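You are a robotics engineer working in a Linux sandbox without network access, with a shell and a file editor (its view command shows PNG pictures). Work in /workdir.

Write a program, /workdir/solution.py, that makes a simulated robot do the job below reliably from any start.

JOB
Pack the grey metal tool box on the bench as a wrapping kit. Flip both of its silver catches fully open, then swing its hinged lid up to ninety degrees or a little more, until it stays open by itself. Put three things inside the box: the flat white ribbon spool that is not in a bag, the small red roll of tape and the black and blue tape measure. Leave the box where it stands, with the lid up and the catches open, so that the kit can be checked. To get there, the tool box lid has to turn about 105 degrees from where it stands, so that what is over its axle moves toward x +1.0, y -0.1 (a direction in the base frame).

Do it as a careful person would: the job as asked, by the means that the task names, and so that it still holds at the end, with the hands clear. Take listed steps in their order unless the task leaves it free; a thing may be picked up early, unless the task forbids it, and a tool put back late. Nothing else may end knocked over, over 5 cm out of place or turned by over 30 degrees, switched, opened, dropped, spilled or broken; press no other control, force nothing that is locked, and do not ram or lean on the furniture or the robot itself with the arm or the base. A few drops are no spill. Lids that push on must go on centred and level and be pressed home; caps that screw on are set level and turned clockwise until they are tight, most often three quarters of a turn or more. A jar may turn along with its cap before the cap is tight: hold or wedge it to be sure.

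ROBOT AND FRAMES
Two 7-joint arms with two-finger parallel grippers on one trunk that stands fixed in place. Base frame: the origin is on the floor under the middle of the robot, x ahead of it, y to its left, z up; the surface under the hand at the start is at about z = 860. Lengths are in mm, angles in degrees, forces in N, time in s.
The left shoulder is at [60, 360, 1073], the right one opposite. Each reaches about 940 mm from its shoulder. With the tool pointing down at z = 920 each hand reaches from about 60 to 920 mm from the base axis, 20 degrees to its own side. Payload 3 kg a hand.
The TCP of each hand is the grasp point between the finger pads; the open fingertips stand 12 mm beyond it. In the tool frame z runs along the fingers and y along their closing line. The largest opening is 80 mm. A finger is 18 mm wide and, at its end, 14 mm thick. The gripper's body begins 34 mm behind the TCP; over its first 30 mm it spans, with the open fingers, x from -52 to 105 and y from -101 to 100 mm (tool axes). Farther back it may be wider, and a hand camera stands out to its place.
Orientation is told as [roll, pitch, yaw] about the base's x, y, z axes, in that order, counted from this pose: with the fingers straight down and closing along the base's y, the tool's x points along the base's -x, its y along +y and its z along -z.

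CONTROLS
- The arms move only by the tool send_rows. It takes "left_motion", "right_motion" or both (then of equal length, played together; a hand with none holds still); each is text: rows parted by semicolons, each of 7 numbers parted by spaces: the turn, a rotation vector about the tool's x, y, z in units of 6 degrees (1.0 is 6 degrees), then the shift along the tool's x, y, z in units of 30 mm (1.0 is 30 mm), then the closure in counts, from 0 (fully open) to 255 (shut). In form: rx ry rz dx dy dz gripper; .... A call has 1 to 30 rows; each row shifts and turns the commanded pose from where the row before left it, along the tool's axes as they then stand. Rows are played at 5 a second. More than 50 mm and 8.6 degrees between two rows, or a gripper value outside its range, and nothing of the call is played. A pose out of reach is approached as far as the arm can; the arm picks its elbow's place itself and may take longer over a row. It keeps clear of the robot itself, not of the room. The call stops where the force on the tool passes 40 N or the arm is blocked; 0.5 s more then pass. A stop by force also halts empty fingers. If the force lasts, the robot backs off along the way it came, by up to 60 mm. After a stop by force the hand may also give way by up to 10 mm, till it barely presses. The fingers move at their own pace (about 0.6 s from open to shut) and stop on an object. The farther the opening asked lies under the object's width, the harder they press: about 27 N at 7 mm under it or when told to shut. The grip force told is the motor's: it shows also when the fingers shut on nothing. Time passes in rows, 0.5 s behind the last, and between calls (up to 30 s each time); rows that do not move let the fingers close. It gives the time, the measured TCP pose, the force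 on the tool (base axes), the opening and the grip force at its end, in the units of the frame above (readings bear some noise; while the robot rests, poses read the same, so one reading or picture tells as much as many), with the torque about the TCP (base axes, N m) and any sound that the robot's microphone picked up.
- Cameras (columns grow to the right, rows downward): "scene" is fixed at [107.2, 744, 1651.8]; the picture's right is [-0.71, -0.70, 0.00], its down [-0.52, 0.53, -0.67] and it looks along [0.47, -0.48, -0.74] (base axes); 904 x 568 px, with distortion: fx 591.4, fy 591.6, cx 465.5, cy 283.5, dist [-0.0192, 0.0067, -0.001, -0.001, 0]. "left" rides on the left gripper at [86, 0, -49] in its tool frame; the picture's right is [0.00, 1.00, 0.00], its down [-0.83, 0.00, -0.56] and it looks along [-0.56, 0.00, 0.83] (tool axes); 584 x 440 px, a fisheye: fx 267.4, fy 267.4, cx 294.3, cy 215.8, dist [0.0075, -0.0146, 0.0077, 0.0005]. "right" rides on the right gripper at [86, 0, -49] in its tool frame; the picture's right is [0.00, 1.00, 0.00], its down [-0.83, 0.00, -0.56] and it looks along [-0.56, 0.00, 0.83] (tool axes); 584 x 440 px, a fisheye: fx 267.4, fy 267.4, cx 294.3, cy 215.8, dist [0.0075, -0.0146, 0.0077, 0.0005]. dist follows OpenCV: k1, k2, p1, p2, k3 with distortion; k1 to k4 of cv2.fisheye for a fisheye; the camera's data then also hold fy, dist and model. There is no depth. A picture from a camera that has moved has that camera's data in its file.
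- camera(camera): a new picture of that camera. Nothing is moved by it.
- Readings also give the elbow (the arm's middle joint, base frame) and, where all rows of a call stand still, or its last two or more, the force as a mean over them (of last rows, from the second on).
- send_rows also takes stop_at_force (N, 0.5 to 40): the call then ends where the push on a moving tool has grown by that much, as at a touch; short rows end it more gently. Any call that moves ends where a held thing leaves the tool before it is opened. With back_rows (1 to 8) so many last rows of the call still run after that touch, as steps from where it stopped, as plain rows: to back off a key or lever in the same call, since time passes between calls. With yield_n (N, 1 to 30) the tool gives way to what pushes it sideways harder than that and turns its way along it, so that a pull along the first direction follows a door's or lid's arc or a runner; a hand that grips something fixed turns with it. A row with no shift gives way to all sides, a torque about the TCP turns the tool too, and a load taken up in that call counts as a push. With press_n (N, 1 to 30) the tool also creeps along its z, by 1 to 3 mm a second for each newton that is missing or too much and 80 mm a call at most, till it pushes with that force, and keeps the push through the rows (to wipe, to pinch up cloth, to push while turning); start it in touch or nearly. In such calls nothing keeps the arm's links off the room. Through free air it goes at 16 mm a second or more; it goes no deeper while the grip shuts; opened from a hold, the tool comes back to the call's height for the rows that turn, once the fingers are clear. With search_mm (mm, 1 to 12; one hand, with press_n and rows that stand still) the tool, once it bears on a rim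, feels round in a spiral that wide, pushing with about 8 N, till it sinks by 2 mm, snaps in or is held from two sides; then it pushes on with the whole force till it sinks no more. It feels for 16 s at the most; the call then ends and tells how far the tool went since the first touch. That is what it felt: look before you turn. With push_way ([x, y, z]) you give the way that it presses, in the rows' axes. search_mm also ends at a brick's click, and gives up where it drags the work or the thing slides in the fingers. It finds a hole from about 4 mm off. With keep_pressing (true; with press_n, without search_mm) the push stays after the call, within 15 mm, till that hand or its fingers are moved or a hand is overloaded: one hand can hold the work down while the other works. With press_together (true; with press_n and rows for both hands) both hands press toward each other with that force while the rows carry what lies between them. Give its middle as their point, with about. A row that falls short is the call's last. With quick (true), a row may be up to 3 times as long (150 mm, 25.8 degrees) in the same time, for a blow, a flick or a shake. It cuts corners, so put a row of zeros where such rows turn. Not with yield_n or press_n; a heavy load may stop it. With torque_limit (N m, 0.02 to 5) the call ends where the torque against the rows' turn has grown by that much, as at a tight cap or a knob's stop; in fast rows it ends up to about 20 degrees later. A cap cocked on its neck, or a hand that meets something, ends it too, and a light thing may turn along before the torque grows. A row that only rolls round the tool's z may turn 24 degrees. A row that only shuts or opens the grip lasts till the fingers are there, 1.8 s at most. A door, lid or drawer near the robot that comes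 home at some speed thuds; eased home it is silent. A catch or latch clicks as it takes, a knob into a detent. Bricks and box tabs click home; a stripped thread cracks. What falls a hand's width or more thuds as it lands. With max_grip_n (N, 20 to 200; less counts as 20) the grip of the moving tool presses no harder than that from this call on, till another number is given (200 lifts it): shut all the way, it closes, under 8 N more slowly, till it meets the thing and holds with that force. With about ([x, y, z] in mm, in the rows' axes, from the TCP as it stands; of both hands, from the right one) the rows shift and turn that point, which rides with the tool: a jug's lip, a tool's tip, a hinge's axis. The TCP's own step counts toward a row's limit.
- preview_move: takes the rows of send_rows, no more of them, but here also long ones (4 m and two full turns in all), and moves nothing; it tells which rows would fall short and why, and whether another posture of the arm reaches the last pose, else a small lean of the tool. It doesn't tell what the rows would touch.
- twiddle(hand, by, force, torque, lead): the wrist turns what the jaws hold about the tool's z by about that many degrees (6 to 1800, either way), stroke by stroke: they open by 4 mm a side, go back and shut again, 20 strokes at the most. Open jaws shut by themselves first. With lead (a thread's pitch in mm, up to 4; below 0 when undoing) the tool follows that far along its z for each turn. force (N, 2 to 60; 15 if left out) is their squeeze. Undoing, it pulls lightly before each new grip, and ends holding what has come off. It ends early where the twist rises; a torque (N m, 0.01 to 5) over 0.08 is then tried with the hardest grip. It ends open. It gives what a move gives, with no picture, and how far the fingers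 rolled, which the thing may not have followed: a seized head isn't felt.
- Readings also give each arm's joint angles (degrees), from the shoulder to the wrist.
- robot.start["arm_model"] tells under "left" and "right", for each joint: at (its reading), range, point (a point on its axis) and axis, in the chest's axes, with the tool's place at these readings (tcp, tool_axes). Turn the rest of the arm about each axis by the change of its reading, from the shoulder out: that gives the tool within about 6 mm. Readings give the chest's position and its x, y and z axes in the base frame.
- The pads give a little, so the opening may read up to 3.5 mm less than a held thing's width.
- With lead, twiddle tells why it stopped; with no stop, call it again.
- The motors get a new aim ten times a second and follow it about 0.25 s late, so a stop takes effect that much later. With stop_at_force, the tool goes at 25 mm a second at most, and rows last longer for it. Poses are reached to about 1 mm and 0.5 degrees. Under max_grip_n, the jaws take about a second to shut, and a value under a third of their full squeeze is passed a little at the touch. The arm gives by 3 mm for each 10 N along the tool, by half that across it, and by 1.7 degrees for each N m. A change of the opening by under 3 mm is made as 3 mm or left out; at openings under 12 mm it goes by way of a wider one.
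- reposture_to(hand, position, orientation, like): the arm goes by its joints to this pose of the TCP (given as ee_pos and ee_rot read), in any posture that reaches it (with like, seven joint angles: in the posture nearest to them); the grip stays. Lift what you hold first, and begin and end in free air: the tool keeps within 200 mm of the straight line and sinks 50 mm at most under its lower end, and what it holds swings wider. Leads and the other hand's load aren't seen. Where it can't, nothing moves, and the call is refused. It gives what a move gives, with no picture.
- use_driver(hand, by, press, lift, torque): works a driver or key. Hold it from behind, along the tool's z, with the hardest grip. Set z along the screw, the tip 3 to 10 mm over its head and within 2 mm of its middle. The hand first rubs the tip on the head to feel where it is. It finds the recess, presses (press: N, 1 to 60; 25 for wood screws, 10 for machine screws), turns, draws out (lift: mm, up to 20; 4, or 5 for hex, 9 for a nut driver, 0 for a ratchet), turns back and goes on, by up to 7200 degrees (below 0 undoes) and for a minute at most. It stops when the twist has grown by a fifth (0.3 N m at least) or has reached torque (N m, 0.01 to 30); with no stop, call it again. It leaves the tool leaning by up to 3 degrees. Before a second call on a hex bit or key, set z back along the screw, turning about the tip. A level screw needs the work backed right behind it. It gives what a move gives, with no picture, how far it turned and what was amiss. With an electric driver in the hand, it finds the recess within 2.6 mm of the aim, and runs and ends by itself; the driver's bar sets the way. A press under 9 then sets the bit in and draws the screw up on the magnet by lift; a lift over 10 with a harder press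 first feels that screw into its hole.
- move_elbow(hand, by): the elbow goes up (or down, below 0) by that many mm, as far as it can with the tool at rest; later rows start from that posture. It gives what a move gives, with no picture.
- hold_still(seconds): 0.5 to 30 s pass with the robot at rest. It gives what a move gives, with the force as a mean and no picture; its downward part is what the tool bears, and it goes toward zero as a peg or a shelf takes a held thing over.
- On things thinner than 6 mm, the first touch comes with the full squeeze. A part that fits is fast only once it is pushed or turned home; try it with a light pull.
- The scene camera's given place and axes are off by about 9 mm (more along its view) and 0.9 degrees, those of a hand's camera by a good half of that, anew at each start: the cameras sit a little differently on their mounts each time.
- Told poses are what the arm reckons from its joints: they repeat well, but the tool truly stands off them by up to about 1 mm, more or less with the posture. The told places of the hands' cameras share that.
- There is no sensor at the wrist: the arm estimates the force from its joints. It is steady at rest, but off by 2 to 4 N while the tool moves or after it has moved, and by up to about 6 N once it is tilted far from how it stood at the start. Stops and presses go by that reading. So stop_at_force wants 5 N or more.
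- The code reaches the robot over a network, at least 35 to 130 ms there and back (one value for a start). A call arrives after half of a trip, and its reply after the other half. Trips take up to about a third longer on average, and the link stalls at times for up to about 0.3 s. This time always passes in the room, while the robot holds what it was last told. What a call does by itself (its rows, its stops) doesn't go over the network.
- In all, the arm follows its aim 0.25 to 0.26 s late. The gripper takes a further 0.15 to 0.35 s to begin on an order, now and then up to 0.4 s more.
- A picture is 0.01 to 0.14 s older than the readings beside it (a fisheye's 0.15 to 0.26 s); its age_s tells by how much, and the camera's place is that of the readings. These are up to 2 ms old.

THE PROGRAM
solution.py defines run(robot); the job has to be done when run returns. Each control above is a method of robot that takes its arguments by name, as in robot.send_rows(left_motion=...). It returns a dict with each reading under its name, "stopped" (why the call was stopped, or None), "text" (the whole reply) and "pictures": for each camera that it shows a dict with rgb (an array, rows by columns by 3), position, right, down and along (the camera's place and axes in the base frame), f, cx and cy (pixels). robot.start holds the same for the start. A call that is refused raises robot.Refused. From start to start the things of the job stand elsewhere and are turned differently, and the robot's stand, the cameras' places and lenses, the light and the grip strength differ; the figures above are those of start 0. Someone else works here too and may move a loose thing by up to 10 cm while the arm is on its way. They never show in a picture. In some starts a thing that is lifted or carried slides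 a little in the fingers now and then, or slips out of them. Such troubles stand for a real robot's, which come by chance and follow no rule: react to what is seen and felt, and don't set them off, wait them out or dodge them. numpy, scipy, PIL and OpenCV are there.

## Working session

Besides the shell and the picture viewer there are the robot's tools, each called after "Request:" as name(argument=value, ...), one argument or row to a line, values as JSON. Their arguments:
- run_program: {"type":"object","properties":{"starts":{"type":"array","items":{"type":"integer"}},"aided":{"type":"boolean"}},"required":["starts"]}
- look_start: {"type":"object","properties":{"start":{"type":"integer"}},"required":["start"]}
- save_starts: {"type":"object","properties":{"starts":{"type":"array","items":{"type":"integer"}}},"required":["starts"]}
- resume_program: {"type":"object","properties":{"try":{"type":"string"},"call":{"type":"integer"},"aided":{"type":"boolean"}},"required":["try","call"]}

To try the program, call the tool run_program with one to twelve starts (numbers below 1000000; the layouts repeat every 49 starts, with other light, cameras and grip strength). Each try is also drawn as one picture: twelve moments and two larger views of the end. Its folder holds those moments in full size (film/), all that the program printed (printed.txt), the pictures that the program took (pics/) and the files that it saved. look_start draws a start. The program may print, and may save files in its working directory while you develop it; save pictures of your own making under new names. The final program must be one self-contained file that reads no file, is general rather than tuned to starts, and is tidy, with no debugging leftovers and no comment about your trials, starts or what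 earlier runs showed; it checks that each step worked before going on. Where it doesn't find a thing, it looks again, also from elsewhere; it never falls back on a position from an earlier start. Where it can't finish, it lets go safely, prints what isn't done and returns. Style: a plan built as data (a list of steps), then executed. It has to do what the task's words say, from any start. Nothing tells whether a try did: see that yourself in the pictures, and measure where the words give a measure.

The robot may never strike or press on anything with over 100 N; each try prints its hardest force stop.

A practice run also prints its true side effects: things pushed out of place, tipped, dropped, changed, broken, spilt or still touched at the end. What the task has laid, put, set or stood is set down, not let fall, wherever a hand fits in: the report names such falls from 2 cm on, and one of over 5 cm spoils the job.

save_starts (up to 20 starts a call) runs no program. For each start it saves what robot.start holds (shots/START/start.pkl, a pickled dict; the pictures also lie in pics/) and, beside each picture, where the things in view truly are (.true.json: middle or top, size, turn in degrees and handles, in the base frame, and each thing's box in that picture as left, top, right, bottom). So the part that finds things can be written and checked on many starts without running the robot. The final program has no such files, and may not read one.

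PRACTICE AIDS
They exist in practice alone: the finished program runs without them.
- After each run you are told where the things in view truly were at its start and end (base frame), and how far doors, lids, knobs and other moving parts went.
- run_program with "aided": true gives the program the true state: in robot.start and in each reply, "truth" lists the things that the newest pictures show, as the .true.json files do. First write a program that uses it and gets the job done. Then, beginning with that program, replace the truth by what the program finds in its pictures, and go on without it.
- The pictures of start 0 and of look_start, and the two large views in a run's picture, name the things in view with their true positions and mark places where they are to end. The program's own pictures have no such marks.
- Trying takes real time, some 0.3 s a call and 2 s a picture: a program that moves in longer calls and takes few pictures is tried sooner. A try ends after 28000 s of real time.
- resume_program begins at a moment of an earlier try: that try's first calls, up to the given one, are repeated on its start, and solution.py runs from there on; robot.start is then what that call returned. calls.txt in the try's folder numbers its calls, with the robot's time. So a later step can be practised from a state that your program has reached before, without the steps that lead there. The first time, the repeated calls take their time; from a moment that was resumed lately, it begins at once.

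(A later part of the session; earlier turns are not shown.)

```bash
cd /workdir && cat src/70_job.py
```

```text
# ---------------------------------------------------------------- the job

SURVEY = {
    "left": [tool((400, 300, 1320), 0, 14), tool((620, 430, 1270), -90, 15), tool((540, 140, 1190), 70, 10)],
    "right": [tool((430, -270, 1380), 0, 14), tool((580, -520, 1330), 80, 10), tool((480, 30, 1190), -50, 25),
              tool((480, 30, 1260), 70, 10)],
}
MOVED = 20.0        # a thing found farther than this from where it was expected needs a new plan


@dataclass
class Load:
    """What a hand holds."""
    thing: Thing
    side: str
    grip: np.ndarray
    width: float


class Job:
    def __init__(self, robot):
        self.rig, self.world = Rig(robot), World()
        self.planner = Planner(self.rig, self.world)
        self.eyes = Eyes(self.rig, self.world)
        self.load = None
        self.way_out = None     # a hand that is down at its work, and the path that leads back up

    # -- getting about

    def transit(self, side, joints):
        points = None
        if self.load and self.load.side == side:
            points = apply(inverse(self.load.grip), self.world.places[self.load.thing].shape.points())
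        for hop in self.planner.route(side, joints, points):
            self.rig.hop(side, hop)
            self.check_load()

    def park(self, side):
        if gap(self.rig.pose(side), PARKED[side])[0] > 20:
            self.transit(side, self.planner.parked[side])

    def go_to(self, move):
        """Bring a hand to the beginning of a move, with the other hand out of the way."""
        if move is None:
            raise Setback("no arm can get there")
        self.park(OTHER[move.side])
        self.transit(move.side, move.joints)

    def look(self, move):
        self.go_to(move)
        return self.eyes.view(move.side)

    def come_up(self):
        if self.way_out:
            (side, path), self.way_out = self.way_out, None
            self.rig.travel(side, path)

    def recover(self):
        """After a setback, bring the hand back up; it keeps hold only of a thing that it carries."""
        if self.load and self.rig.opening(self.load.side) < self.load.width / 2:
            self.load = None
        self.come_up()

    # -- the box

    def survey(self, attempt):
        """Look over the bench, calibrate the hands' cameras, and find the box and the things."""
        views = []
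        for side in SIDES:
            for pose in SURVEY[side]:
                pose = shift(0, 0, 25 * attempt) @ pose @ turn("z", 10 * attempt)
                views.append(self.look(self.planner.posture(Move(0, side, [pose]))))
        self.eyes.calibrate()
        self.eyes.find_box(views)
        self.eyes.find_things(views)
        self.eyes.find_catches([self.look(self.planner.side_view(face)) for face in (1, -1)])

    def begin_on_box(self, ways):
        """Go to the gate of the best way, and give its hand and its path for the box as seen from there."""
        move = self.planner.work_on_box(ways)
        before = self.world.box
        self.eyes.follow_box(self.look(move))
        if gap(before, self.world.box)[0] > MOVED:
            raise Setback("the box has been moved")
        return move.side, move.path[0], move.way()

    def open_catch(self, attempt, x):
        side, gate, (above, *stroke) = self.begin_on_box(self.planner.catch_ways(x))
        self.rig.jaws(side, 80)
        self.way_out = side, [above, gate]
        self.rig.travel(side, [above])
        self.rig.travel(side, stroke[:1], stop_at_force=10)
        self.rig.move(side, stroke[1:], stop_at_force=15)
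        self.way_out = side, [shift(z=75) @ self.rig.pose(side), gate]
        self.come_up()
        view = self.look(self.planner.side_view(-1))
        self.eyes.follow_box(view)
        if self.eyes.catch_angle(view, x) < CATCH_OPEN - 8:
            raise Setback("the catch is not fully open")

    def raise_lid(self, attempt):
        side, gate, (before, pinch, *swing, after) = self.begin_on_box(self.planner.lid_ways())
        self.rig.jaws(side, 28)
        self.way_out = side, [before, gate]
        self.rig.travel(side, [before])
        self.rig.travel(side, [pinch], stop_at_force=10)
        if not 3 < self.rig.jaws(side, 0) < 10:
            self.rig.jaws(side, 28)
            raise Setback("the fingers missed the lid's peg")
        self.rig.move(side, swing)
        self.rig.jaws(side, 28)
        self.way_out = side, [after @ inverse(swing[-1]) @ self.rig.pose(side)]
        self.world.lid = LID_OPEN
        self.come_up()
        self.rig.jaws(side, 80)
        self.check_lid(self.look(self.planner.side_view(-1)))

    def check_lid(self, view):
        self.world.lid = self.eyes.lid_angle(view)
        if self.world.lid < 92:
            raise Setback("the lid is not up")
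        self.eyes.follow_box(view)

    # -- the things

    def check_load(self):
        if self.load and self.rig.opening(self.load.side) < self.load.width / 2:
            raise Setback(f"the {self.load.thing.name} has slipped out")

    def search(self, thing):
        """Look for a thing where it was last, then all over the bench, then in the box."""
        last = self.world.places.pop(thing, None)
        points = [] if last is None else [last.pose[:3, 3]]
        points += [(x, y) for y in (400, 100, -200, -500, 700) for x in (380, 750)]
        for point in points:
            move = self.planner.top_view(point, GATE + 60)
            if move and self.eyes.find_thing(thing, self.look(move)):
                return
        raise Setback(f"the {thing.name} is nowhere to be seen")

    def sight(self, thing, side, pose):
        """Look at a thing from on the way; gives the tool's pose, shifted to where the thing is."""
        before = self.world.places[thing]
        if not self.eyes.find_thing(thing, self.eyes.view(side), near=before):
            self.come_up()
            self.search(thing)
            raise Setback(f"the {thing.name} was not where it had been")
        now = self.world.places[thing]
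        distance, angle = gap(before.pose, now.pose)
        if now.shape is not before.shape or distance > MOVED or angle > 15:
            raise Setback(f"the {thing.name} has been moved")
        return now.pose @ inverse(before.pose) @ pose

    def take(self, thing, grip, move):
        side, shape = move.side, self.world.places[thing].shape
        gate, _, pose = move.path
        self.go_to(move)
        self.rig.jaws(side, 80)
        pose = self.sight(thing, side, pose)
        self.way_out = side, [gate]
        self.rig.travel(side, [pose @ shift(z=-HOVER)])
        pose = self.sight(thing, side, pose)
        self.rig.jaws(side, shape.spread)
        self.way_out = side, [pose @ shift(z=-HOVER), gate]
        self.rig.travel(side, [pose @ shift(z=-45)])
        self.rig.travel(side, [pose], stop_at_force=8)
        width = self.rig.jaws(side, 0)
        if abs(width - shape.width) > 6:
            self.rig.jaws(side, shape.spread)
            raise Setback(f"the fingers did not close on the {thing.name}")
        self.load = Load(thing, side, grip, width)
        self.come_up()
        self.check_load()

    def set_down(self, move):
        """Lower the load until it touches, and let go."""
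        side, thing, grip = move.side, self.load.thing, self.load.grip
        shape = self.world.places[thing].shape
        gate, above, pose = move.path
        self.go_to(move)
        self.way_out = side, [above, gate]
        self.rig.travel(side, [above])
        self.rig.move(side, [shift(z=-3) @ pose], stop_at_force=7)
        self.check_load()
        if self.rig.pose(side)[2, 3] > pose[2, 3] + 30:
            raise Setback(f"the {thing.name} met something on the way down")
        self.rig.jaws(side, shape.spread)
        self.world.places[thing], self.load = Place(shape, pose @ inverse(grip)), None
        self.come_up()
        self.rig.jaws(side, 80)
        if not self.eyes.find_thing(thing, self.eyes.view(side), near=self.world.places[thing]):
            self.search(thing)

    def put_aside(self):
        """Set the load down on a free part of the bench."""
        side, thing, grip = self.load.side, self.load.thing, self.load.grip
        poses = self.planner.restings(thing, self.eyes.free_spots(thing), grip)
        self.set_down(self.planner.best(Move(cost, side, self.planner.descent(side, pose))
                                        for cost, pose in poses))

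    def carry(self, thing, plan):
        if plan is None:
            raise Setback(f"neither arm can carry the {thing.name}")
        grip, taking, setting = plan
        self.take(thing, grip, taking)
        self.set_down(setting)

    def shift_aside(self, thing):
        """Move a thing to a free part of the bench, where both arms get at it."""
        spots = self.eyes.free_spots(thing)
        self.carry(thing, self.planner.carry(thing, partial(self.planner.restings, thing, spots)))

    def prepare(self, attempt, thing):
        """Have empty hands, and know where a thing is."""
        if self.load:
            self.put_aside()
        if thing not in self.world.places or attempt and not self.world.is_packed(thing):
            self.search(thing)

    def clear_lid(self, attempt):
        """Take away the things that the raised lid would put out of reach."""
        raised = Planner(self.rig, replace(self.world, lid=LID_OPEN))
        for thing in THINGS:
            if thing in self.world.places and self.world.is_behind_box(thing):
                self.prepare(attempt, thing)
                if raised.effort(thing) > self.planner.effort(thing) + 3:
                    self.shift_aside(thing)

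    def pack(self, attempt, thing):
        """Carry a thing into the box, by way of the bench if one arm cannot do it well."""
        self.prepare(attempt, thing)
        if not self.world.is_packed(thing):
            stowings = partial(self.planner.stowings, thing)
            plan = self.planner.carry(thing, stowings, bound=8)
            if plan is None:
                self.shift_aside(thing)
                plan = self.planner.carry(thing, stowings)
            self.carry(thing, plan)
        if not self.world.is_packed(thing):
            raise Setback(f"the {thing.name} is not in the box")

    def inspect(self, attempt):
        view = self.look(self.planner.side_view(-1))
        self.check_lid(view)
        for side in SIDES:
            self.park(side)


PLAN = [
    ("look over the bench", Job.survey),
    ("make room for the lid", Job.clear_lid),
    ("open the first catch", Job.open_catch, CATCHES[0]),
    ("open the second catch", Job.open_catch, CATCHES[1]),
    ("raise the lid", Job.raise_lid),
    ("pack the ribbon spool", Job.pack, SPOOL),
    ("pack the roll of tape", Job.pack, ROLL),
    ("pack the tape measure", Job.pack, MEASURE),
    ("check the kit and withdraw", Job.inspect),
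]


def run(robot):
    job = Job(robot)
    for name, action, *details in PLAN:
        for attempt in range(4):
            try:
                action(job, attempt, *details)
                print(f"done: {name} {job.rig.reading['time_s']}")
                break
            except Setback as setback:
                print(f"setback ({name}): {setback}")
                job.recover()
        else:
            print("not done:", name)
            return
```

```bash
cd /workdir && cat src/50_view.py src/55_fit.py
```

```text
# ---------------------------------------------------------------- pictures

FIELD = 66.0                # half the angle of a hand camera's useful view
# Hue is the logarithm of red and of blue over green, counted from the bench's own; shadows leave it alone.
TO_GREY, TO_RED = np.array([-1.67, 2.65], np.float32), np.array([0.85, 0.53], np.float32)


def ramp(values, zero, one):
    return np.clip((values - zero) / (one - zero), 0, 1).astype(np.float32)


def blur(image, sigma):
    return cv2.GaussianBlur(image, (0, 0), sigma)


def pierce(pose, rays, z):
    """Where a camera's rays meet a level below it."""
    ways = rays @ pose[:3, :3].T
    return pose[:3, 3] + ways * (z - pose[2, 3]) / np.minimum(ways[..., 2:], -1e-3)


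@dataclass
class Camera:
    """What has been learnt about a hand's camera."""
    mount: np.ndarray = field(default_factory=lambda: np.eye(4))    # its true pose within its told one
    bench_hue: np.ndarray = None
    bench_light: float = None


class View:
    """A picture from the fisheye camera of a hand whose fingers are open."""

    def __init__(self, camera, picture, tcp):
        self.camera, self.tcp = camera, tcp
        self.told = frame(picture["position"], np.column_stack([picture[k] for k in ("right", "down", "along")]))
        self.focal = np.array([picture["f"], picture["fy"]])
        self.centre = np.array([picture["cx"], picture["cy"]])
        self.lens = np.array([*picture["dist"][3::-1], 1])
        self.colour = blur(picture["rgb"].astype(np.float32), 0.7)
        logs = np.log(self.colour + 6)
        self.light, self.hue = logs.mean(-1), logs[..., ::2] - logs[..., 1:2]
        self.clear = self.unhidden()

    @property
    def pose(self):
        return self.told @ self.camera.mount

    @cached_property
    def cool(self):
        """0 for the bench, about 1 for white, grey and black, and more for blue."""
        return (self.hue - self.camera.bench_hue) @ TO_GREY

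    @cached_property
    def red(self):
        """0 for the bench and for grey, about 0.8 for red, and below 0 for green."""
        return (self.hue - self.camera.bench_hue) @ TO_RED

    @cached_property
    def bright(self):
        """The logarithm of the brightness over that of the bench."""
        return self.light - self.camera.bench_light

    def pixels(self, points):
        local = apply(inverse(self.pose), points)
        across = np.hypot(local[..., 0], local[..., 1]) + 1e-9
        angle = np.minimum(np.arctan2(across, local[..., 2]), 1.6)
        scale = angle * np.polyval(self.lens, angle ** 2) / across
        return self.centre + self.focal * local[..., :2] * scale[..., None]

    def rays(self, pixels):
        """The directions of pixels, in the camera's own axes."""
        flat = (pixels - self.centre) / self.focal
        radius = angle = np.linalg.norm(flat, axis=-1, keepdims=True)
        for _ in range(4):
            angle = radius / np.polyval(self.lens, angle ** 2)
        return np.concatenate([unit(flat) * np.sin(angle), np.cos(angle)], -1)

    def unhidden(self, margin=4.0):
        """1 for the pixels that show the room, 0 for the hand and for the rim of the lens."""
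        rows, columns = self.light.shape
        rays = self.rays(np.stack(np.meshgrid(np.arange(1.5, columns, 4), np.arange(1.5, rows, 4)), -1))
        on_tool = turn("y", -90) @ inverse(self.tcp) @ self.pose
        clear = (rays[..., 2] > math.cos(math.radians(FIELD))) & (pierce(on_tool, rays, 31)[..., 0] < 35 - margin)
        for level in (-10, 0, 10):
            behind, aside, _ = np.moveaxis(pierce(on_tool, rays, level), -1, 0)
            outer = 56 + margin + 0.6 * np.maximum(behind, 0)
            clear &= (behind < -12 - margin) | (abs(aside) < 40 - margin) | (abs(aside) > outer)
        return cv2.resize(np.float32(clear), (columns, rows), interpolation=cv2.INTER_NEAREST)

    def read(self, layer, pixels):
        values = cv2.remap(layer, np.float32(pixels).reshape(-1, pixels.shape[-2], 2), None, cv2.INTER_LINEAR)
        return values.reshape(pixels.shape[:-1] + layer.shape[2:])

    def sample(self, layer, points, solids=()):
        """A layer's values at some points, and whether each of them is in view."""
        pixels = self.pixels(points)
        seen = self.read(self.clear, pixels) > 0.99
        for solid in solids:
            seen[seen] = ~solid.hides(self.pose[:3, 3], points[seen])
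        return self.read(layer, pixels), seen

    def sees(self, points, solids=()):
        return self.sample(self.clear, points, solids)[1]

    def overlooks(self, points, slope=1.2):
        """Whether points lie steeply enough below the camera to be seen well."""
        line = self.pose[:3, 3] - points
        return np.hypot(line[..., 0], line[..., 1]) < slope * line[..., 2]


def learn_bench_colour(camera, views):
    """Most of what is warm in colour on the near half of the bench is its bare top."""
    found = []
    for view in views:
        values, seen = view.sample(np.dstack([view.hue, view.light]), MAP[:300:4, ::4])
        found.append(values[seen & (values[..., 0] - values[..., 1] > 0.2)])
    found = np.vstack(found)
    camera.bench_hue, camera.bench_light = np.median(found[:, :2], 0), np.percentile(found[:, 2], 75)


def grain(view):
    """The bench's grain on the map as one view shows it, and where that view shows bare bench."""
    values, seen = view.sample(np.dstack([view.light, view.cool]), MAP)
    light = np.ascontiguousarray(values[..., 0])
    return blur(light, 0.6) - blur(light, 4), seen & view.overlooks(MAP) & (abs(values[..., 1]) < 0.5)


def matches(first, second, reach, half=16):
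    """Pairs of map points at which two views' grains show the same patch of the bench."""
    (image, bare), (other, also_bare) = first, second
    shared = cv2.blur(np.float32(bare & also_bare), (2 * half + 1,) * 2)
    edge, pairs = half + reach, []
    for i, j in edge + 24 * np.argwhere(shared[edge:-edge:24, edge:-edge:24] > 0.97):
        scores = cv2.matchTemplate(other[i - edge:i + edge + 1, j - edge:j + edge + 1],
                                   image[i - half:i + half + 1, j - half:j + half + 1], cv2.TM_CCOEFF_NORMED)
        u, v = np.unravel_index(scores.argmax(), scores.shape)
        if scores[u, v] > 0.6 and 0 < u < 2 * reach and 0 < v < 2 * reach:
            offset = u - reach + vertex(*scores[u - 1:u + 2, v]), v - reach + vertex(*scores[u, v - 1:v + 2]), 0
            pairs.append((MAP[i, j], MAP[i, j] + CELL * np.array(offset)))
    return np.reshape(pairs, (-1, 2, 3))


def vertex(before, peak, after):
    """Where a parabola through three values peaks, in steps from the middle one."""
    return (after - before) / (2 * np.maximum(2 * peak - before - after, 1e-9))


def learn_mounts(cameras, views, reach):
    """Shift and turn the cameras on their mounts until all views agree about the bench.

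    Tells by how much they still disagree.
    """
    grains, links = [grain(view) for view in views], []
    for (a, first), (b, second) in itertools.combinations(zip(views, grains), 2):
        pairs = matches(first, second, reach)
        links.append([(view, unit(apply(inverse(view.pose), pairs[:, k]))) for k, view in enumerate((a, b))])
    if sum(len(link[0][1]) for link in links) < 60:
        return math.inf

    def misfit(errors):
        for camera, error in zip(cameras, errors.reshape(-1, 6)):
            camera.mount = frame(4 * error[:3], Rotation.from_rotvec(0.008 * error[3:]).as_matrix())
        gaps = [pierce(a.pose, rays, BENCH) - pierce(b.pose, others, BENCH) for (a, rays), (b, others) in links]
        return np.concatenate([np.vstack(gaps)[:, :2].ravel(), errors])

    errors = least_squares(misfit, np.zeros(6 * len(cameras)), loss="soft_l1", f_scale=0.7).x
    return np.median(abs(misfit(errors)))

# ---------------------------------------------------------------- fitting outlines to pictures

def outline(view, body, count=72):
    """Points round the outline of a convex body in a view, their pixels, and the way out at each."""
    lines = body - view.pose[:3, 3]
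    ring = body[cv2.convexHull(np.float32(lines[:, :2] / np.minimum(lines[:, 2:], -10)), returnPoints=False)[:, 0]]
    ring = np.vstack([ring, ring[:1]])
    run = np.cumsum([0, *np.linalg.norm(np.diff(unit(ring - view.pose[:3, 3]), axis=0), axis=-1)])
    marks = (np.arange(count) + np.array([[0.5], [0.6]])) * run[-1] / count
    points, ahead = np.stack([np.interp(marks, run, values) for values in ring.T], -1)
    pixels = view.pixels(points)
    normals = unit((view.pixels(ahead) - pixels)[:, ::-1] * (1, -1))
    return points, pixels, normals * np.sign(((pixels - pixels.mean(0)) * normals).sum())


def edges(view, layer, pixels, normals, reach):
    """How far out from each pixel a layer falls most steeply, and by how much."""
    steps = np.arange(-round(2 * reach) - 4, round(2 * reach) + 5) / 2
    rays = pixels[:, None] + steps[:, None] * normals[:, None]
    profile, clear = view.read(layer, rays), view.read(view.clear, rays) > 0.99
    falls = (profile[:, :-6] - profile[:, 6:]) * (clear[:, :-6] & clear[:, 6:])
    steps, rows = steps[3:-3], np.arange(len(pixels))
    best = 1 + (falls * (1 - 0.3 * (steps / reach) ** 2))[:, 1:-1].argmax(1)
    before, fall, after = (falls[rows, best + k] for k in (-1, 0, 1))
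    return steps[best] + np.clip(vertex(before, fall, after), -1, 1) / 2, fall


@dataclass
class Fit:
    pose: np.ndarray
    support: float      # the share of the outline in view that lies on an edge
    seen: float         # the share of the outline that is in view, summed over the views


def fit_outline(views, layers, body, pose, reaches, solids=(), count=72, rise=0.01):
    """Slide and turn a body until its outlines lie where the views' layers fall.

    The edges are sought within each of the reaches in turn. The body may rise or sink by about
    the amount given, and its outlines may swell a little, as they do in a soft picture.
    """
    nudges = shift(1), shift(0, 1), shift(z=1), turn("z", 1)
    stiffness = np.diag([0.02, 0.02, 9 / rise ** 2, 0.02, count / 8])
    level, swelling = pose[2, 3], 0.0
    for reach in reaches:
        rows = []
        for view, layer in zip(views, layers):
            points, pixels, normals = outline(view, apply(pose, body), count)
            scale = view.focal[0] / np.linalg.norm(points - view.pose[:3, 3], axis=-1)
            offsets, falls = edges(view, layer, pixels, normals, max(2.5, reach * scale.mean()))
            local = apply(inverse(pose), points)
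            effects = [((view.pixels(apply(pose @ nudge, local)) - pixels) * normals).sum(-1) for nudge in nudges]
            row = np.array([*effects, np.ones(count), offsets]) / np.maximum(0.8, scale)
            rows.append(np.vstack([row, ramp(falls, 0.15, 0.5)]).T[view.sees(points, solids)])
        rows = np.vstack(rows)
        if len(rows) < count / 3:
            return Fit(pose, 0.0, 0.0)
        effects, offsets, strength = rows[:, :5], rows[:, 5], rows[:, 6]
        change, rest = np.array([0, 0, 0, 0, swelling]), np.array([0, 0, level - pose[2, 3], 0, 0])
        for tolerance in np.geomspace(max(reach / 2, 1), 0.8, 6):
            weighted = effects.T * strength / (1 + ((offsets - effects @ change) / tolerance) ** 2)
            change = np.linalg.solve(weighted @ effects + stiffness, weighted @ offsets + stiffness @ rest)
        pose, swelling = pose @ shift(*change[:3]) @ turn("z", change[3]), change[4]
    agreeing = strength * ramp(abs(offsets - effects @ change), 2.5, 1.2) * ramp(abs(swelling), 3, 1.5)
    return Fit(pose, agreeing.mean(), len(rows) / count)


def peaks(scores, count, apart):
    """The cells of the highest scores, some cells apart from each other."""
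    scores = scores.copy()
    for _ in range(count):
        i, j = np.unravel_index(scores.argmax(), scores.shape)
        if scores[i, j] <= 0:
            return
        yield i, j
        scores[max(i - apart, 0):i + apart + 1, max(j - apart, 0):j + apart + 1] = 0


def contrast(view, body, count, solids=()):
    """How clearly a view shows the outline of a convex body, whatever its colour: from 0 to 1."""
    points, pixels, normals = outline(view, body, count)
    seen = view.sees(points, solids)
    rays = pixels[:, None] + np.arange(-1.5, 2, 0.5)[:, None] * normals[:, None]
    profile = np.stack([view.read(view.light, rays), view.read(view.cool, rays) / 2], -1)
    change = np.linalg.norm(profile[:, 4:] - profile[:, :-4], axis=-1).max(1)[seen]
    return np.sum(change / (change + 0.12)) / max(len(change), count / 2)


def level_map(views, layers, z, solids=()):
    """The views' layers on a level over the coarse map: their mean."""
    points, total, count = GRID + (0, 0, z), 0.0, 0.0
    for view, layer in zip(views, layers):
        values, seen = view.sample(layer, points, solids)
        seen &= view.overlooks(points, 1.8)
        total, count = total + values * seen, count + seen
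    return np.float32(total / np.maximum(count, 1))


def footprints(image, size, is_round, count):
    """Poses on the bench at which a footprint stands out best from its surroundings on the coarse map."""
    half, border = np.array([size[0] / 2, size[1] / 2, 1]), 10 + size[1] / 6
    reach = math.ceil((np.hypot(*half[:2]) + border) / STEP)
    cells = GRID[:2 * reach + 1, :2 * reach + 1] - GRID[reach, reach]
    yaws, scores = np.arange(0, 1 if is_round else 180, 2000 / size[0]), []
    for yaw in yaws:
        depth = Solid(turn("z", yaw), -half, half, is_round).distance(cells)
        inside, around = depth < 0, (depth > 4) & (depth < border)
        scores.append(cv2.filter2D(image, -1, np.float32(inside / inside.sum() - around / around.sum())))
    scores = np.array(scores)
    return [shift(*GRID[i, j]) @ turn("z", yaws[scores[:, i, j].argmax()])
            for i, j in peaks(scores.max(0) - 0.01, count, round(min(size[1] / 2, 40) / STEP))]


def filling(views, layers, body, solids):
    """The mean of the views' layers within the outline of a body."""
    values = []
    for view, layer in zip(views, layers):
        points = outline(view, body, 36)[0]
        inner = points.mean(0) + np.sqrt(np.linspace(0.04, 0.9, 12))[:, None, None] * (points - points.mean(0))
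        inner, seen = view.sample(layer, inner, solids)
        values.extend(inner[seen])
    return np.mean(values) if values else 0.0


def flatness(views, solids):
    """How well the views agree about the grain at the bench's level, over the coarse map: from 0 to 1."""
    total = squares = count = 0
    for view in views:
        light, seen = view.sample(view.light, MAP, solids)
        seen = cv2.erode(np.float32(seen & view.overlooks(MAP, 1.5)), np.ones((5, 5)))
        specks = blur(light, 0.9) - blur(light, 3)
        specks *= seen / np.sqrt(blur(specks ** 2, 4) + 1e-5)
        total, squares, count = total + specks, squares + specks ** 2, count + seen
    return (blur(total ** 2 - squares, 5) / np.maximum(blur(count * (count - 1), 5), 1))[::2, ::2]
```

```bash
cd /workdir && cat src/60_eyes.py; ls dev; cat dev/vl.py dev/t25.py dev/vc.py dev/common.py dev/t13.py
```

```text
# ---------------------------------------------------------------- finding the box and the things

CATCH_PARTS = (corners((-6, -17, 13), (-6, -3, 34)),    # the face of the fin, the whole fin, the hook
               corners((-9, -17, 13), (-6, -3, 34)), corners((-10, -2, 35), (5, 2, 39)))
LID = corners((-HALF_LENGTH, -HALF_WIDTH, RIM), (HALF_LENGTH, HALF_WIDTH, LID_TOP))


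def looks_bare(view):
    return ramp(abs(blur(view.cool, 1)), 0.45, 0.25) * ramp(abs(view.red), 0.2, 0.1)


def looks_grey(view):
    return ramp(view.cool, 0, 1.25)


def looks_white(view):
    return ramp(view.cool, 0.3, 0.9) * ramp(view.cool, 1.9, 1.4) * (0.5 + 3 * ramp(view.bright, -0.7, 0.6))


def looks_red(view):
    return 2 * ramp(view.red, 0.05, 0.8) * ramp(view.cool, 1.2, 0.6)


def looks_blue(view):
    return ramp(view.cool, 1.35, 1.7) * ramp(view.red, -0.05, 0.02)


def looks_black(view):
    return ramp(view.cool, 0.1, 0.9) + 3 * ramp(view.bright, 0.4, -2.2) + 0.7 * looks_blue(view)


@dataclass
class Looks:
    """How a thing is told from the rest."""
    body: callable          # a layer that falls at its outline
    mark: callable          # a layer that shows its own colour
    filled: tuple           # the range of that colour's mean within the outline
    support: float          # the least support of the outline where it was not expected


LOOKS = {SPOOL: Looks(looks_white, looks_white, (0.8, 4), 0.65),
         ROLL: Looks(looks_red, looks_red, (0.5, 1.8), 0.72),
         MEASURE: Looks(looks_black, looks_blue, (0.02, 0.6), 0.62)}


def likeliest(angles, scores, expected):
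    """The angle with the best score; a close call goes to the one expected."""
    return angles[np.argmax(np.array(scores) + 0.05 * (abs(angles - expected) <= 10))]


class Eyes:
    def __init__(self, rig, world):
        self.rig, self.world = rig, world
        self.cameras = {side: Camera() for side in SIDES}

    def view(self, side):
        self.rig.robot.hold_still(seconds=0.5)
        picture = self.rig.robot.camera(camera=side)["pictures"][side]
        return View(self.cameras[side], picture, self.rig.pose(side))

    def calibrate(self, views):
        cameras = list(self.cameras.values())
        for camera in cameras:
            learn_bench_colour(camera, [view for view in views if view.camera is camera])
        if [learn_mounts(cameras, views, reach) for reach in (14, 3)][-1] > 1.2:
            raise Setback("the pictures do not agree with each other")
        for view in views:
            view.clear = view.unhidden()

    def map_bench(self, views):
        """Note where the bench is bare, but for the box and the things, and where nothing tall stands."""
        solids = box_solids(self.world.box, self.world.lid)
        known = clearance((GRID + (0, 0, 10))[..., None, :], self.world.solids()) < 15
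        low = flatness(views, solids) > 0.25
        coloured = level_map(views, [looks_bare(view) for view in views], 0, solids) > 0.5
        bare = cv2.morphologyEx(np.uint8(coloured), cv2.MORPH_CLOSE, np.ones((7, 7))) & low
        before_bench = np.maximum.accumulate(blur(np.float32(bare), 2) > 0.7) == 0
        self.world.bare = ((bare > 0) | known) & ~before_bench
        self.world.low = low | known | before_bench

    # -- the box

    def fit_box(self, views, pose, reaches):
        """Fit the top of the lid, or the rim once the lid is up."""
        z = LID_TOP if self.world.lid < 45 else RIM
        top = corners((-HALF_LENGTH, -HALF_WIDTH, z), (HALF_LENGTH, HALF_WIDTH, z))
        return fit_outline(views, [looks_grey(view) for view in views], top, pose, reaches, count=160)

    def find_box(self, views):
        grey = level_map(views, [looks_grey(view) for view in views], (RIM + LID_TOP) / 2)
        poses = footprints(grey ** 2, (2 * HALF_LENGTH, 2 * HALF_WIDTH), False, 3)
        fits = [self.fit_box(views, pose, (30, 15, 6, 3)) for pose in poses]
        best = max(fits, key=lambda fit: fit.support, default=None)
        if best is None or best.support < 0.33:
            raise Setback("the tool box is not to be seen")
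        turned = self.world.box is not None and gap(self.world.box, best.pose)[1] > 90
        self.world.box = best.pose @ turn("z", 180 * turned)

    def box_is_in_place(self, view):
        fit = self.fit_box([view], self.world.box, (10, 4, 3))
        distance, angle = gap(fit.pose, self.world.box)
        return fit.support > 0.25 and distance < 5 and angle < 1.8

    def catch_contrast(self, view, box, x, angle):
        return np.mean([contrast(view, apply(catch_frame(box, x, angle), part), 40) for part in CATCH_PARTS])

    def find_catches(self, back_view, front_view):
        """Turn the box's frame round if the catches are on what was taken for its back."""
        boxes = self.world.box @ turn("z", 180), self.world.box
        back, front = (np.mean([max(self.catch_contrast(view, box, x, angle) for angle in range(0, 90, 10))
                                for x in CATCHES]) for view, box in zip((back_view, front_view), boxes))
        if abs(back - front) < 0.06:
            raise Setback("the catches cannot be told from the hinges")
        self.world.box = boxes[int(front > back)]

    def catch_angle(self, view, x):
        angles = np.arange(0, CATCH_OPEN + 11, 5)
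        return likeliest(angles, [self.catch_contrast(view, self.world.box, x, a) for a in angles], CATCH_OPEN)

    def lid_angle(self, view):
        angles, box = np.arange(0, 120, 2.5), self.world.box
        return likeliest(angles, [contrast(view, apply(lid_frame(box, a), LID), 160) for a in angles], LID_OPEN)

    # -- the things

    def levels(self, thing, pose):
        """The heights at which a thing may rest there: on the bench, or in the box, or on the spool."""
        z = BENCH + WALL * self.world.is_inside(shift(*pose[:2, 3], BENCH))
        spool = self.world.places.get(SPOOL)
        if thing is not SPOOL and spool and math.dist(pose[:2, 3], spool.pose[:2, 3]) < 75:
            return z, z + spool.shape.size[2]
        return z,

    def guesses(self, thing, views, marks, solids):
        """Places at which the thing's colour stands out."""
        image = level_map(views, marks, thing.shapes[0].body[:, 2].mean(), solids)
        image *= sum(np.linalg.norm(GRID - arm.shoulder, axis=-1) < 1120 for arm in self.rig.arms.values()) > 0
        for pose, shape in itertools.product(footprints(image, thing.shapes[0].size[:1] * 2, True, 5), thing.shapes):
            yaws = (0,) if shape.round else range(0, 180 if shape.waist else 360, 45)
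            for z, yaw in itertools.product(self.levels(thing, pose), yaws):
                yield Place(shape, shift(*pose[:2, 3], z) @ turn("z", yaw))

    def find_thing(self, thing, views, near=None):
        """Note where some views show a thing, which may be expected near a place; tells whether they do."""
        looks, solids = LOOKS[thing], box_solids(self.world.box, self.world.lid)
        layers, marks = [looks.body(view) for view in views], [looks.mark(view) for view in views]

        def judge(place, reaches, least_fill):
            fit = fit_outline(views, layers, place.shape.body, place.pose, reaches, solids, rise=4)
            fill = filling(views, marks, apply(fit.pose, place.shape.body), solids)
            merit = fit.support * min(1, 0.5 + fit.seen / 1.6) * (least_fill <= fill <= looks.filled[1])
            return merit, Place(place.shape, fit.pose)

        merit, place = judge(near, (12, 5, 3), looks.filled[0] / 4) if near else (0, None)
        found = [(merit + 0.22, place)]
        if merit < 0.8:
            found += [judge(guess, (24, 12, 5, 3), looks.filled[0]) for guess in self.guesses(thing, views, marks, solids)]
        self.found = found
        merit, place = max(found, key=lambda pair: pair[0])
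        if merit < looks.support:
            return False
        level = min(self.levels(thing, place.pose), key=lambda z: abs(z - place.pose[2, 3]))
        if place.pose[2, 3] < level + 6:
            place.pose[2, 3] = level
        self.world.places[thing] = place
        return True
build_aided.sh
cache_011_start103.pkl
cache_011_start105.pkl
cache_011_start111.pkl
cache_011_start112.pkl
cache_011_start114.pkl
cache_011_start117.pkl
cache_011_start125.pkl
cache_011_start127.pkl
cache_011_start132.pkl
cache_011_start134.pkl
cache_011_start139.pkl
cache_011_start142.pkl
common.py
e1.py
e2.py
e3.py
e4.py
e5.py
eyes_aided.py
feas.py
feas2.py
kin0.py
lib0.py
m0.png
m1.png
mock.py
survey_only.py
t10.py
t11.py
t12.py
t13.py
t14.py
t15.py
t16.py
t17.py
t18.py
t19.py
t2.py
t20.py
t21.py
t22.py
t23.py
t24.py
t25.py
t3.py
t4.py
t5.py
t6.py
t7.py
t8.py
t9.py
t_plan.py
vc.py
vl.py
import sys,time; sys.path.insert(0,'/workdir/dev')
from vc import *
import glob as _g
for f in sorted(_g.glob('/workdir/src/[0-6]*.py')): exec(compile(open(f).read(),f,'exec'))
def prep(r,cache=True):
    V=views(r); cams={s:Camera() for s in SIDES}
    import os
    fn=f'/workdir/dev/cache_{r}.pkl'
    if cache and os.path.exists(fn):
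        for s,d in pickle.load(open(fn,'rb')).items(): cams[s].__dict__.update(d)
    else:
        W=[View(cams[v['side']],v['pic'],v['tcp']) for v in V[:7]]
        for s in SIDES: learn_bench_colour(cams[s],[w for w in W if w.camera is cams[s]])
        t=time.time(); res=[learn_mounts(list(cams.values()),W,k) for k in (12,3)]
        print(r,np.round(res,2),round(time.time()-t,1),*[(c.mount[:3,3].round(1),Rotation.from_matrix(c.mount[:3,:3]).as_rotvec(degrees=True).round(2)) for c in cams.values()])
        pickle.dump({s:c.__dict__ for s,c in cams.items()},open(fn,'wb'))
    W=[View(cams[v['side']],v['pic'],v['tcp']) for v in V]
    for v,w in zip(V,W): w.v=v
    return W
exec(open('/workdir/dev/t13.py').read().split("if __name__")[0])
NAMES={SPOOL:'ribbon spool',ROLL:'insulating tape',MEASURE:'tape measure'}
ST=load(0)[0]
class R0: arms={s:Arm(s,ST) for s in SIDES}
def tplace(th,w):
    tr=w.v['truth'][NAMES[th]]; return Place(th.shapes[int(tr['tilt']>60)],shift(*tr['centre'][:2],tr['foot_top_z'][0])@turn('z',tr['yaw']))
def show(th,T,found):
    good=[f for f in found if f[1] and gap(f[1].pose,T.pose)[0]<25 and f[1].shape is T.shape]; bad=[f for f in found if f[1] and not any(f is g for g in good)]
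    s=''
    if good:
        m,p=max(good,key=lambda f:f[0]); s+=f'{m:.2f} {(p.pose-T.pose)[:3,3].round(1)}'+('' if p.shape.round else f' {(err(T.pose,p.pose)[2]+90)%180-90:.0f}')
    else: s+='MISS'
    if bad:
        m,p=max(bad,key=lambda f:f[0]); s+=f' / {m:.2f} {p.pose[:3,3].round().astype(int)} sh{th.shapes.index(p.shape)}'+('near' if gap(p.pose,T.pose)[0]<40 else '')
    return s
if __name__=='__main__':
  ims=[]
  for r in RUNS:
    W=prep(r); E=Eyes(R0,World()); t=time.time()
    E.find_box(W[:7]); B=tb(W[0])
    flip=gap(B,E.world.box)[1]>90
    E.find_box(W[:9]); E.find_catches(*((W[8],W[7]) if flip else (W[7],W[8])))
    print(r,err(B,E.world.box),round(time.time()-t,1),[E.box_is_in_place(w) for w in W[7:14]])
    for th in THINGS:
        t=time.time(); ok=E.find_thing(th,W[:9]); print('   ',th.name[:6],ok,round(time.time()-t,1),show(th,tplace(th,W[6]),E.found))
    E.map_bench(W[:9]); ims.append((E.world.bare*127+E.world.low*128).astype(np.uint8))
  tile(ims,4)
import pickle,glob,sys,numpy as np,cv2
sys.path.insert(0,'/workdir/dev')
from common import *
def views(run):
    d=glob.glob(f'/workdir/runs/{run}')[0]
    return [pickle.load(open(f,'rb')) for f in sorted(glob.glob(d+'/v*.pkl'))]
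def bgr(v): return np.ascontiguousarray(v['pic']['rgb'][...,::-1])
RUNS=[f'011_start{s}' for s in (103,105,111,112,114,117,125,127,132,134,139,142)]
import pickle, json, glob, numpy as np
def load(s):
    st=pickle.load(open(f'/workdir/shots/{s}/start.pkl','rb'))
    T={}
    for c in ('scene','left','right'):
        for t in json.load(open(f'/workdir/shots/{s}/pics/000_{c}.true.json'))['things']:
            T.setdefault(t['name'],dict(t,boxes={}))['boxes'][c]=t.get('box')
    return st,T
import cv2
def project(pic, P):
    P=np.asarray(P,float); d=P-pic['position']
    x,y,z=d@pic['right'],d@pic['down'],d@pic['along']
    k=pic['dist']
    if pic['model']=='fisheye':
        r=np.hypot(x,y)+1e-9; th=np.arctan2(r,z)
        s=th*(1+k[0]*th**2+k[1]*th**4+k[2]*th**6+k[3]*th**8)/r
        u,v=x*s,y*s
    else:
        x,y=x/z,y/z; r2=x*x+y*y; s=1+k[0]*r2+k[1]*r2*r2+k[4]*r2**3
        u=x*s+2*k[2]*x*y+k[3]*(r2+2*x*x); v=y*s+k[2]*(r2+2*y*y)+2*k[3]*x*y
    return np.stack([pic['cx']+pic['f']*u,pic['cy']+pic['fy']*v],-1)
import sys; sys.path.insert(0,'/workdir/dev')
def ortho(pic,o,u,v,ur,vr,s=6,grid=10):
    us=np.arange(ur[0],ur[1],1/s); vs=np.arange(vr[1],vr[0],-1/s)
    P=o+us[None,:,None]*u+vs[:,None,None]*v
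    m=project(pic,P).astype(np.float32)
    im=cv2.remap(np.ascontiguousarray(pic['rgb'][...,::-1]),m[...,0],m[...,1],cv2.INTER_CUBIC)
    if grid:
        ov=im.copy()
        for a in range(int(np.ceil(ur[0]/grid))*grid,int(ur[1]),grid):
            x=int((a-ur[0])*s); cv2.line(ov,(x,0),(x,im.shape[0]),(0,255,255),1); cv2.putText(im,str(a),(x+2,10),0,.35,(0,0,255))
        for a in range(int(np.ceil(vr[0]/grid))*grid,int(vr[1]),grid):
            y=int((vr[1]-a)*s); cv2.line(ov,(0,y),(im.shape[1],y),(0,255,255),1); cv2.putText(im,str(a),(2,y-2),0,.35,(0,0,255))
        im=cv2.addWeighted(im,.8,ov,.2,0)
    return im
def pk(run,n):
    r=pickle.load(open(glob.glob(f'/workdir/runs/{run}*/{n}.pkl')[0],'rb')); return list(r['pictures'].values())[0]
def tile(ims,n,name='m0'):
    h=max(i.shape[0] for i in ims); w=max(i.shape[1] for i in ims)
    ims=[cv2.copyMakeBorder(i if i.ndim==3 else cv2.cvtColor(i,cv2.COLOR_GRAY2BGR),0,h-i.shape[0],0,w-i.shape[1],cv2.BORDER_CONSTANT) for i in ims]
    while len(ims)%n: ims.append(ims[0]*0)
    cv2.imwrite(f'/workdir/dev/{name}.png',np.vstack([np.hstack(ims[i:i+n]) for i in range(0,len(ims),n)]))
exec(open('/workdir/dev/vl.py').read())
np.set_printoptions(precision=2,suppress=True,linewidth=200)
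def tb(w):
    T=w.v['truth']; return shift(*T['tool box']['centre'][:2],BENCH)@turn('z',T['tool box']['yaw'])
def err(a,b):
    d=inverse(a)@b; return np.array([d[0,3],d[1,3],math.degrees(math.atan2(d[1,0],d[0,0]))])
if __name__=='__main__':
  WW=[prep(r) for r in RUNS]
  print(WW[0][0].v['truth']['tool box'],WW[0][0].v['truth']['left tool box catch'])
  for rd,hi in ((4,1.2),(6,1.2),(8,1.2),(6,1.0)):
    BODY=np.vstack([corners((-190,-95,0),(190,95,120),0.0),corners((-190,-95,110),(190,95,142),rd)])
    E=[];E1=[]
    for W in WW:
        B=tb(W[0]); L=[ramp(w.cool,0.0,hi) for w in W[:14]]
        f=fit_outline(W[:9],L,BODY,B@shift(8,-6)@turn('z',3),(20,8,3,3),count=160)
        f2=fit_outline(W[7:9],L[7:9],BODY,f.pose,(6,3,3),count=160)
        one=[fit_outline([W[i]],[L[i]],BODY,f.pose,(6,3,3),count=160) for i in (7,8,9,11,13)]
        if rd==6 and hi==1.2: print(err(B,f.pose),round(f.support,2),err(B,f2.pose),round(f2.support,2),*[(err(f2.pose,o.pose)) for o in one],np.array([o.support for o in one]))
        E.append([*err(B,f.pose),f.support,*err(B,f2.pose),f2.support]); E1.append([err(B,o.pose) for o in one])
    print(rd,hi,np.sqrt((np.array(E)**2).mean(0)),np.array(E1).mean(0).ravel(),np.array(E1).std(0).ravel())
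```

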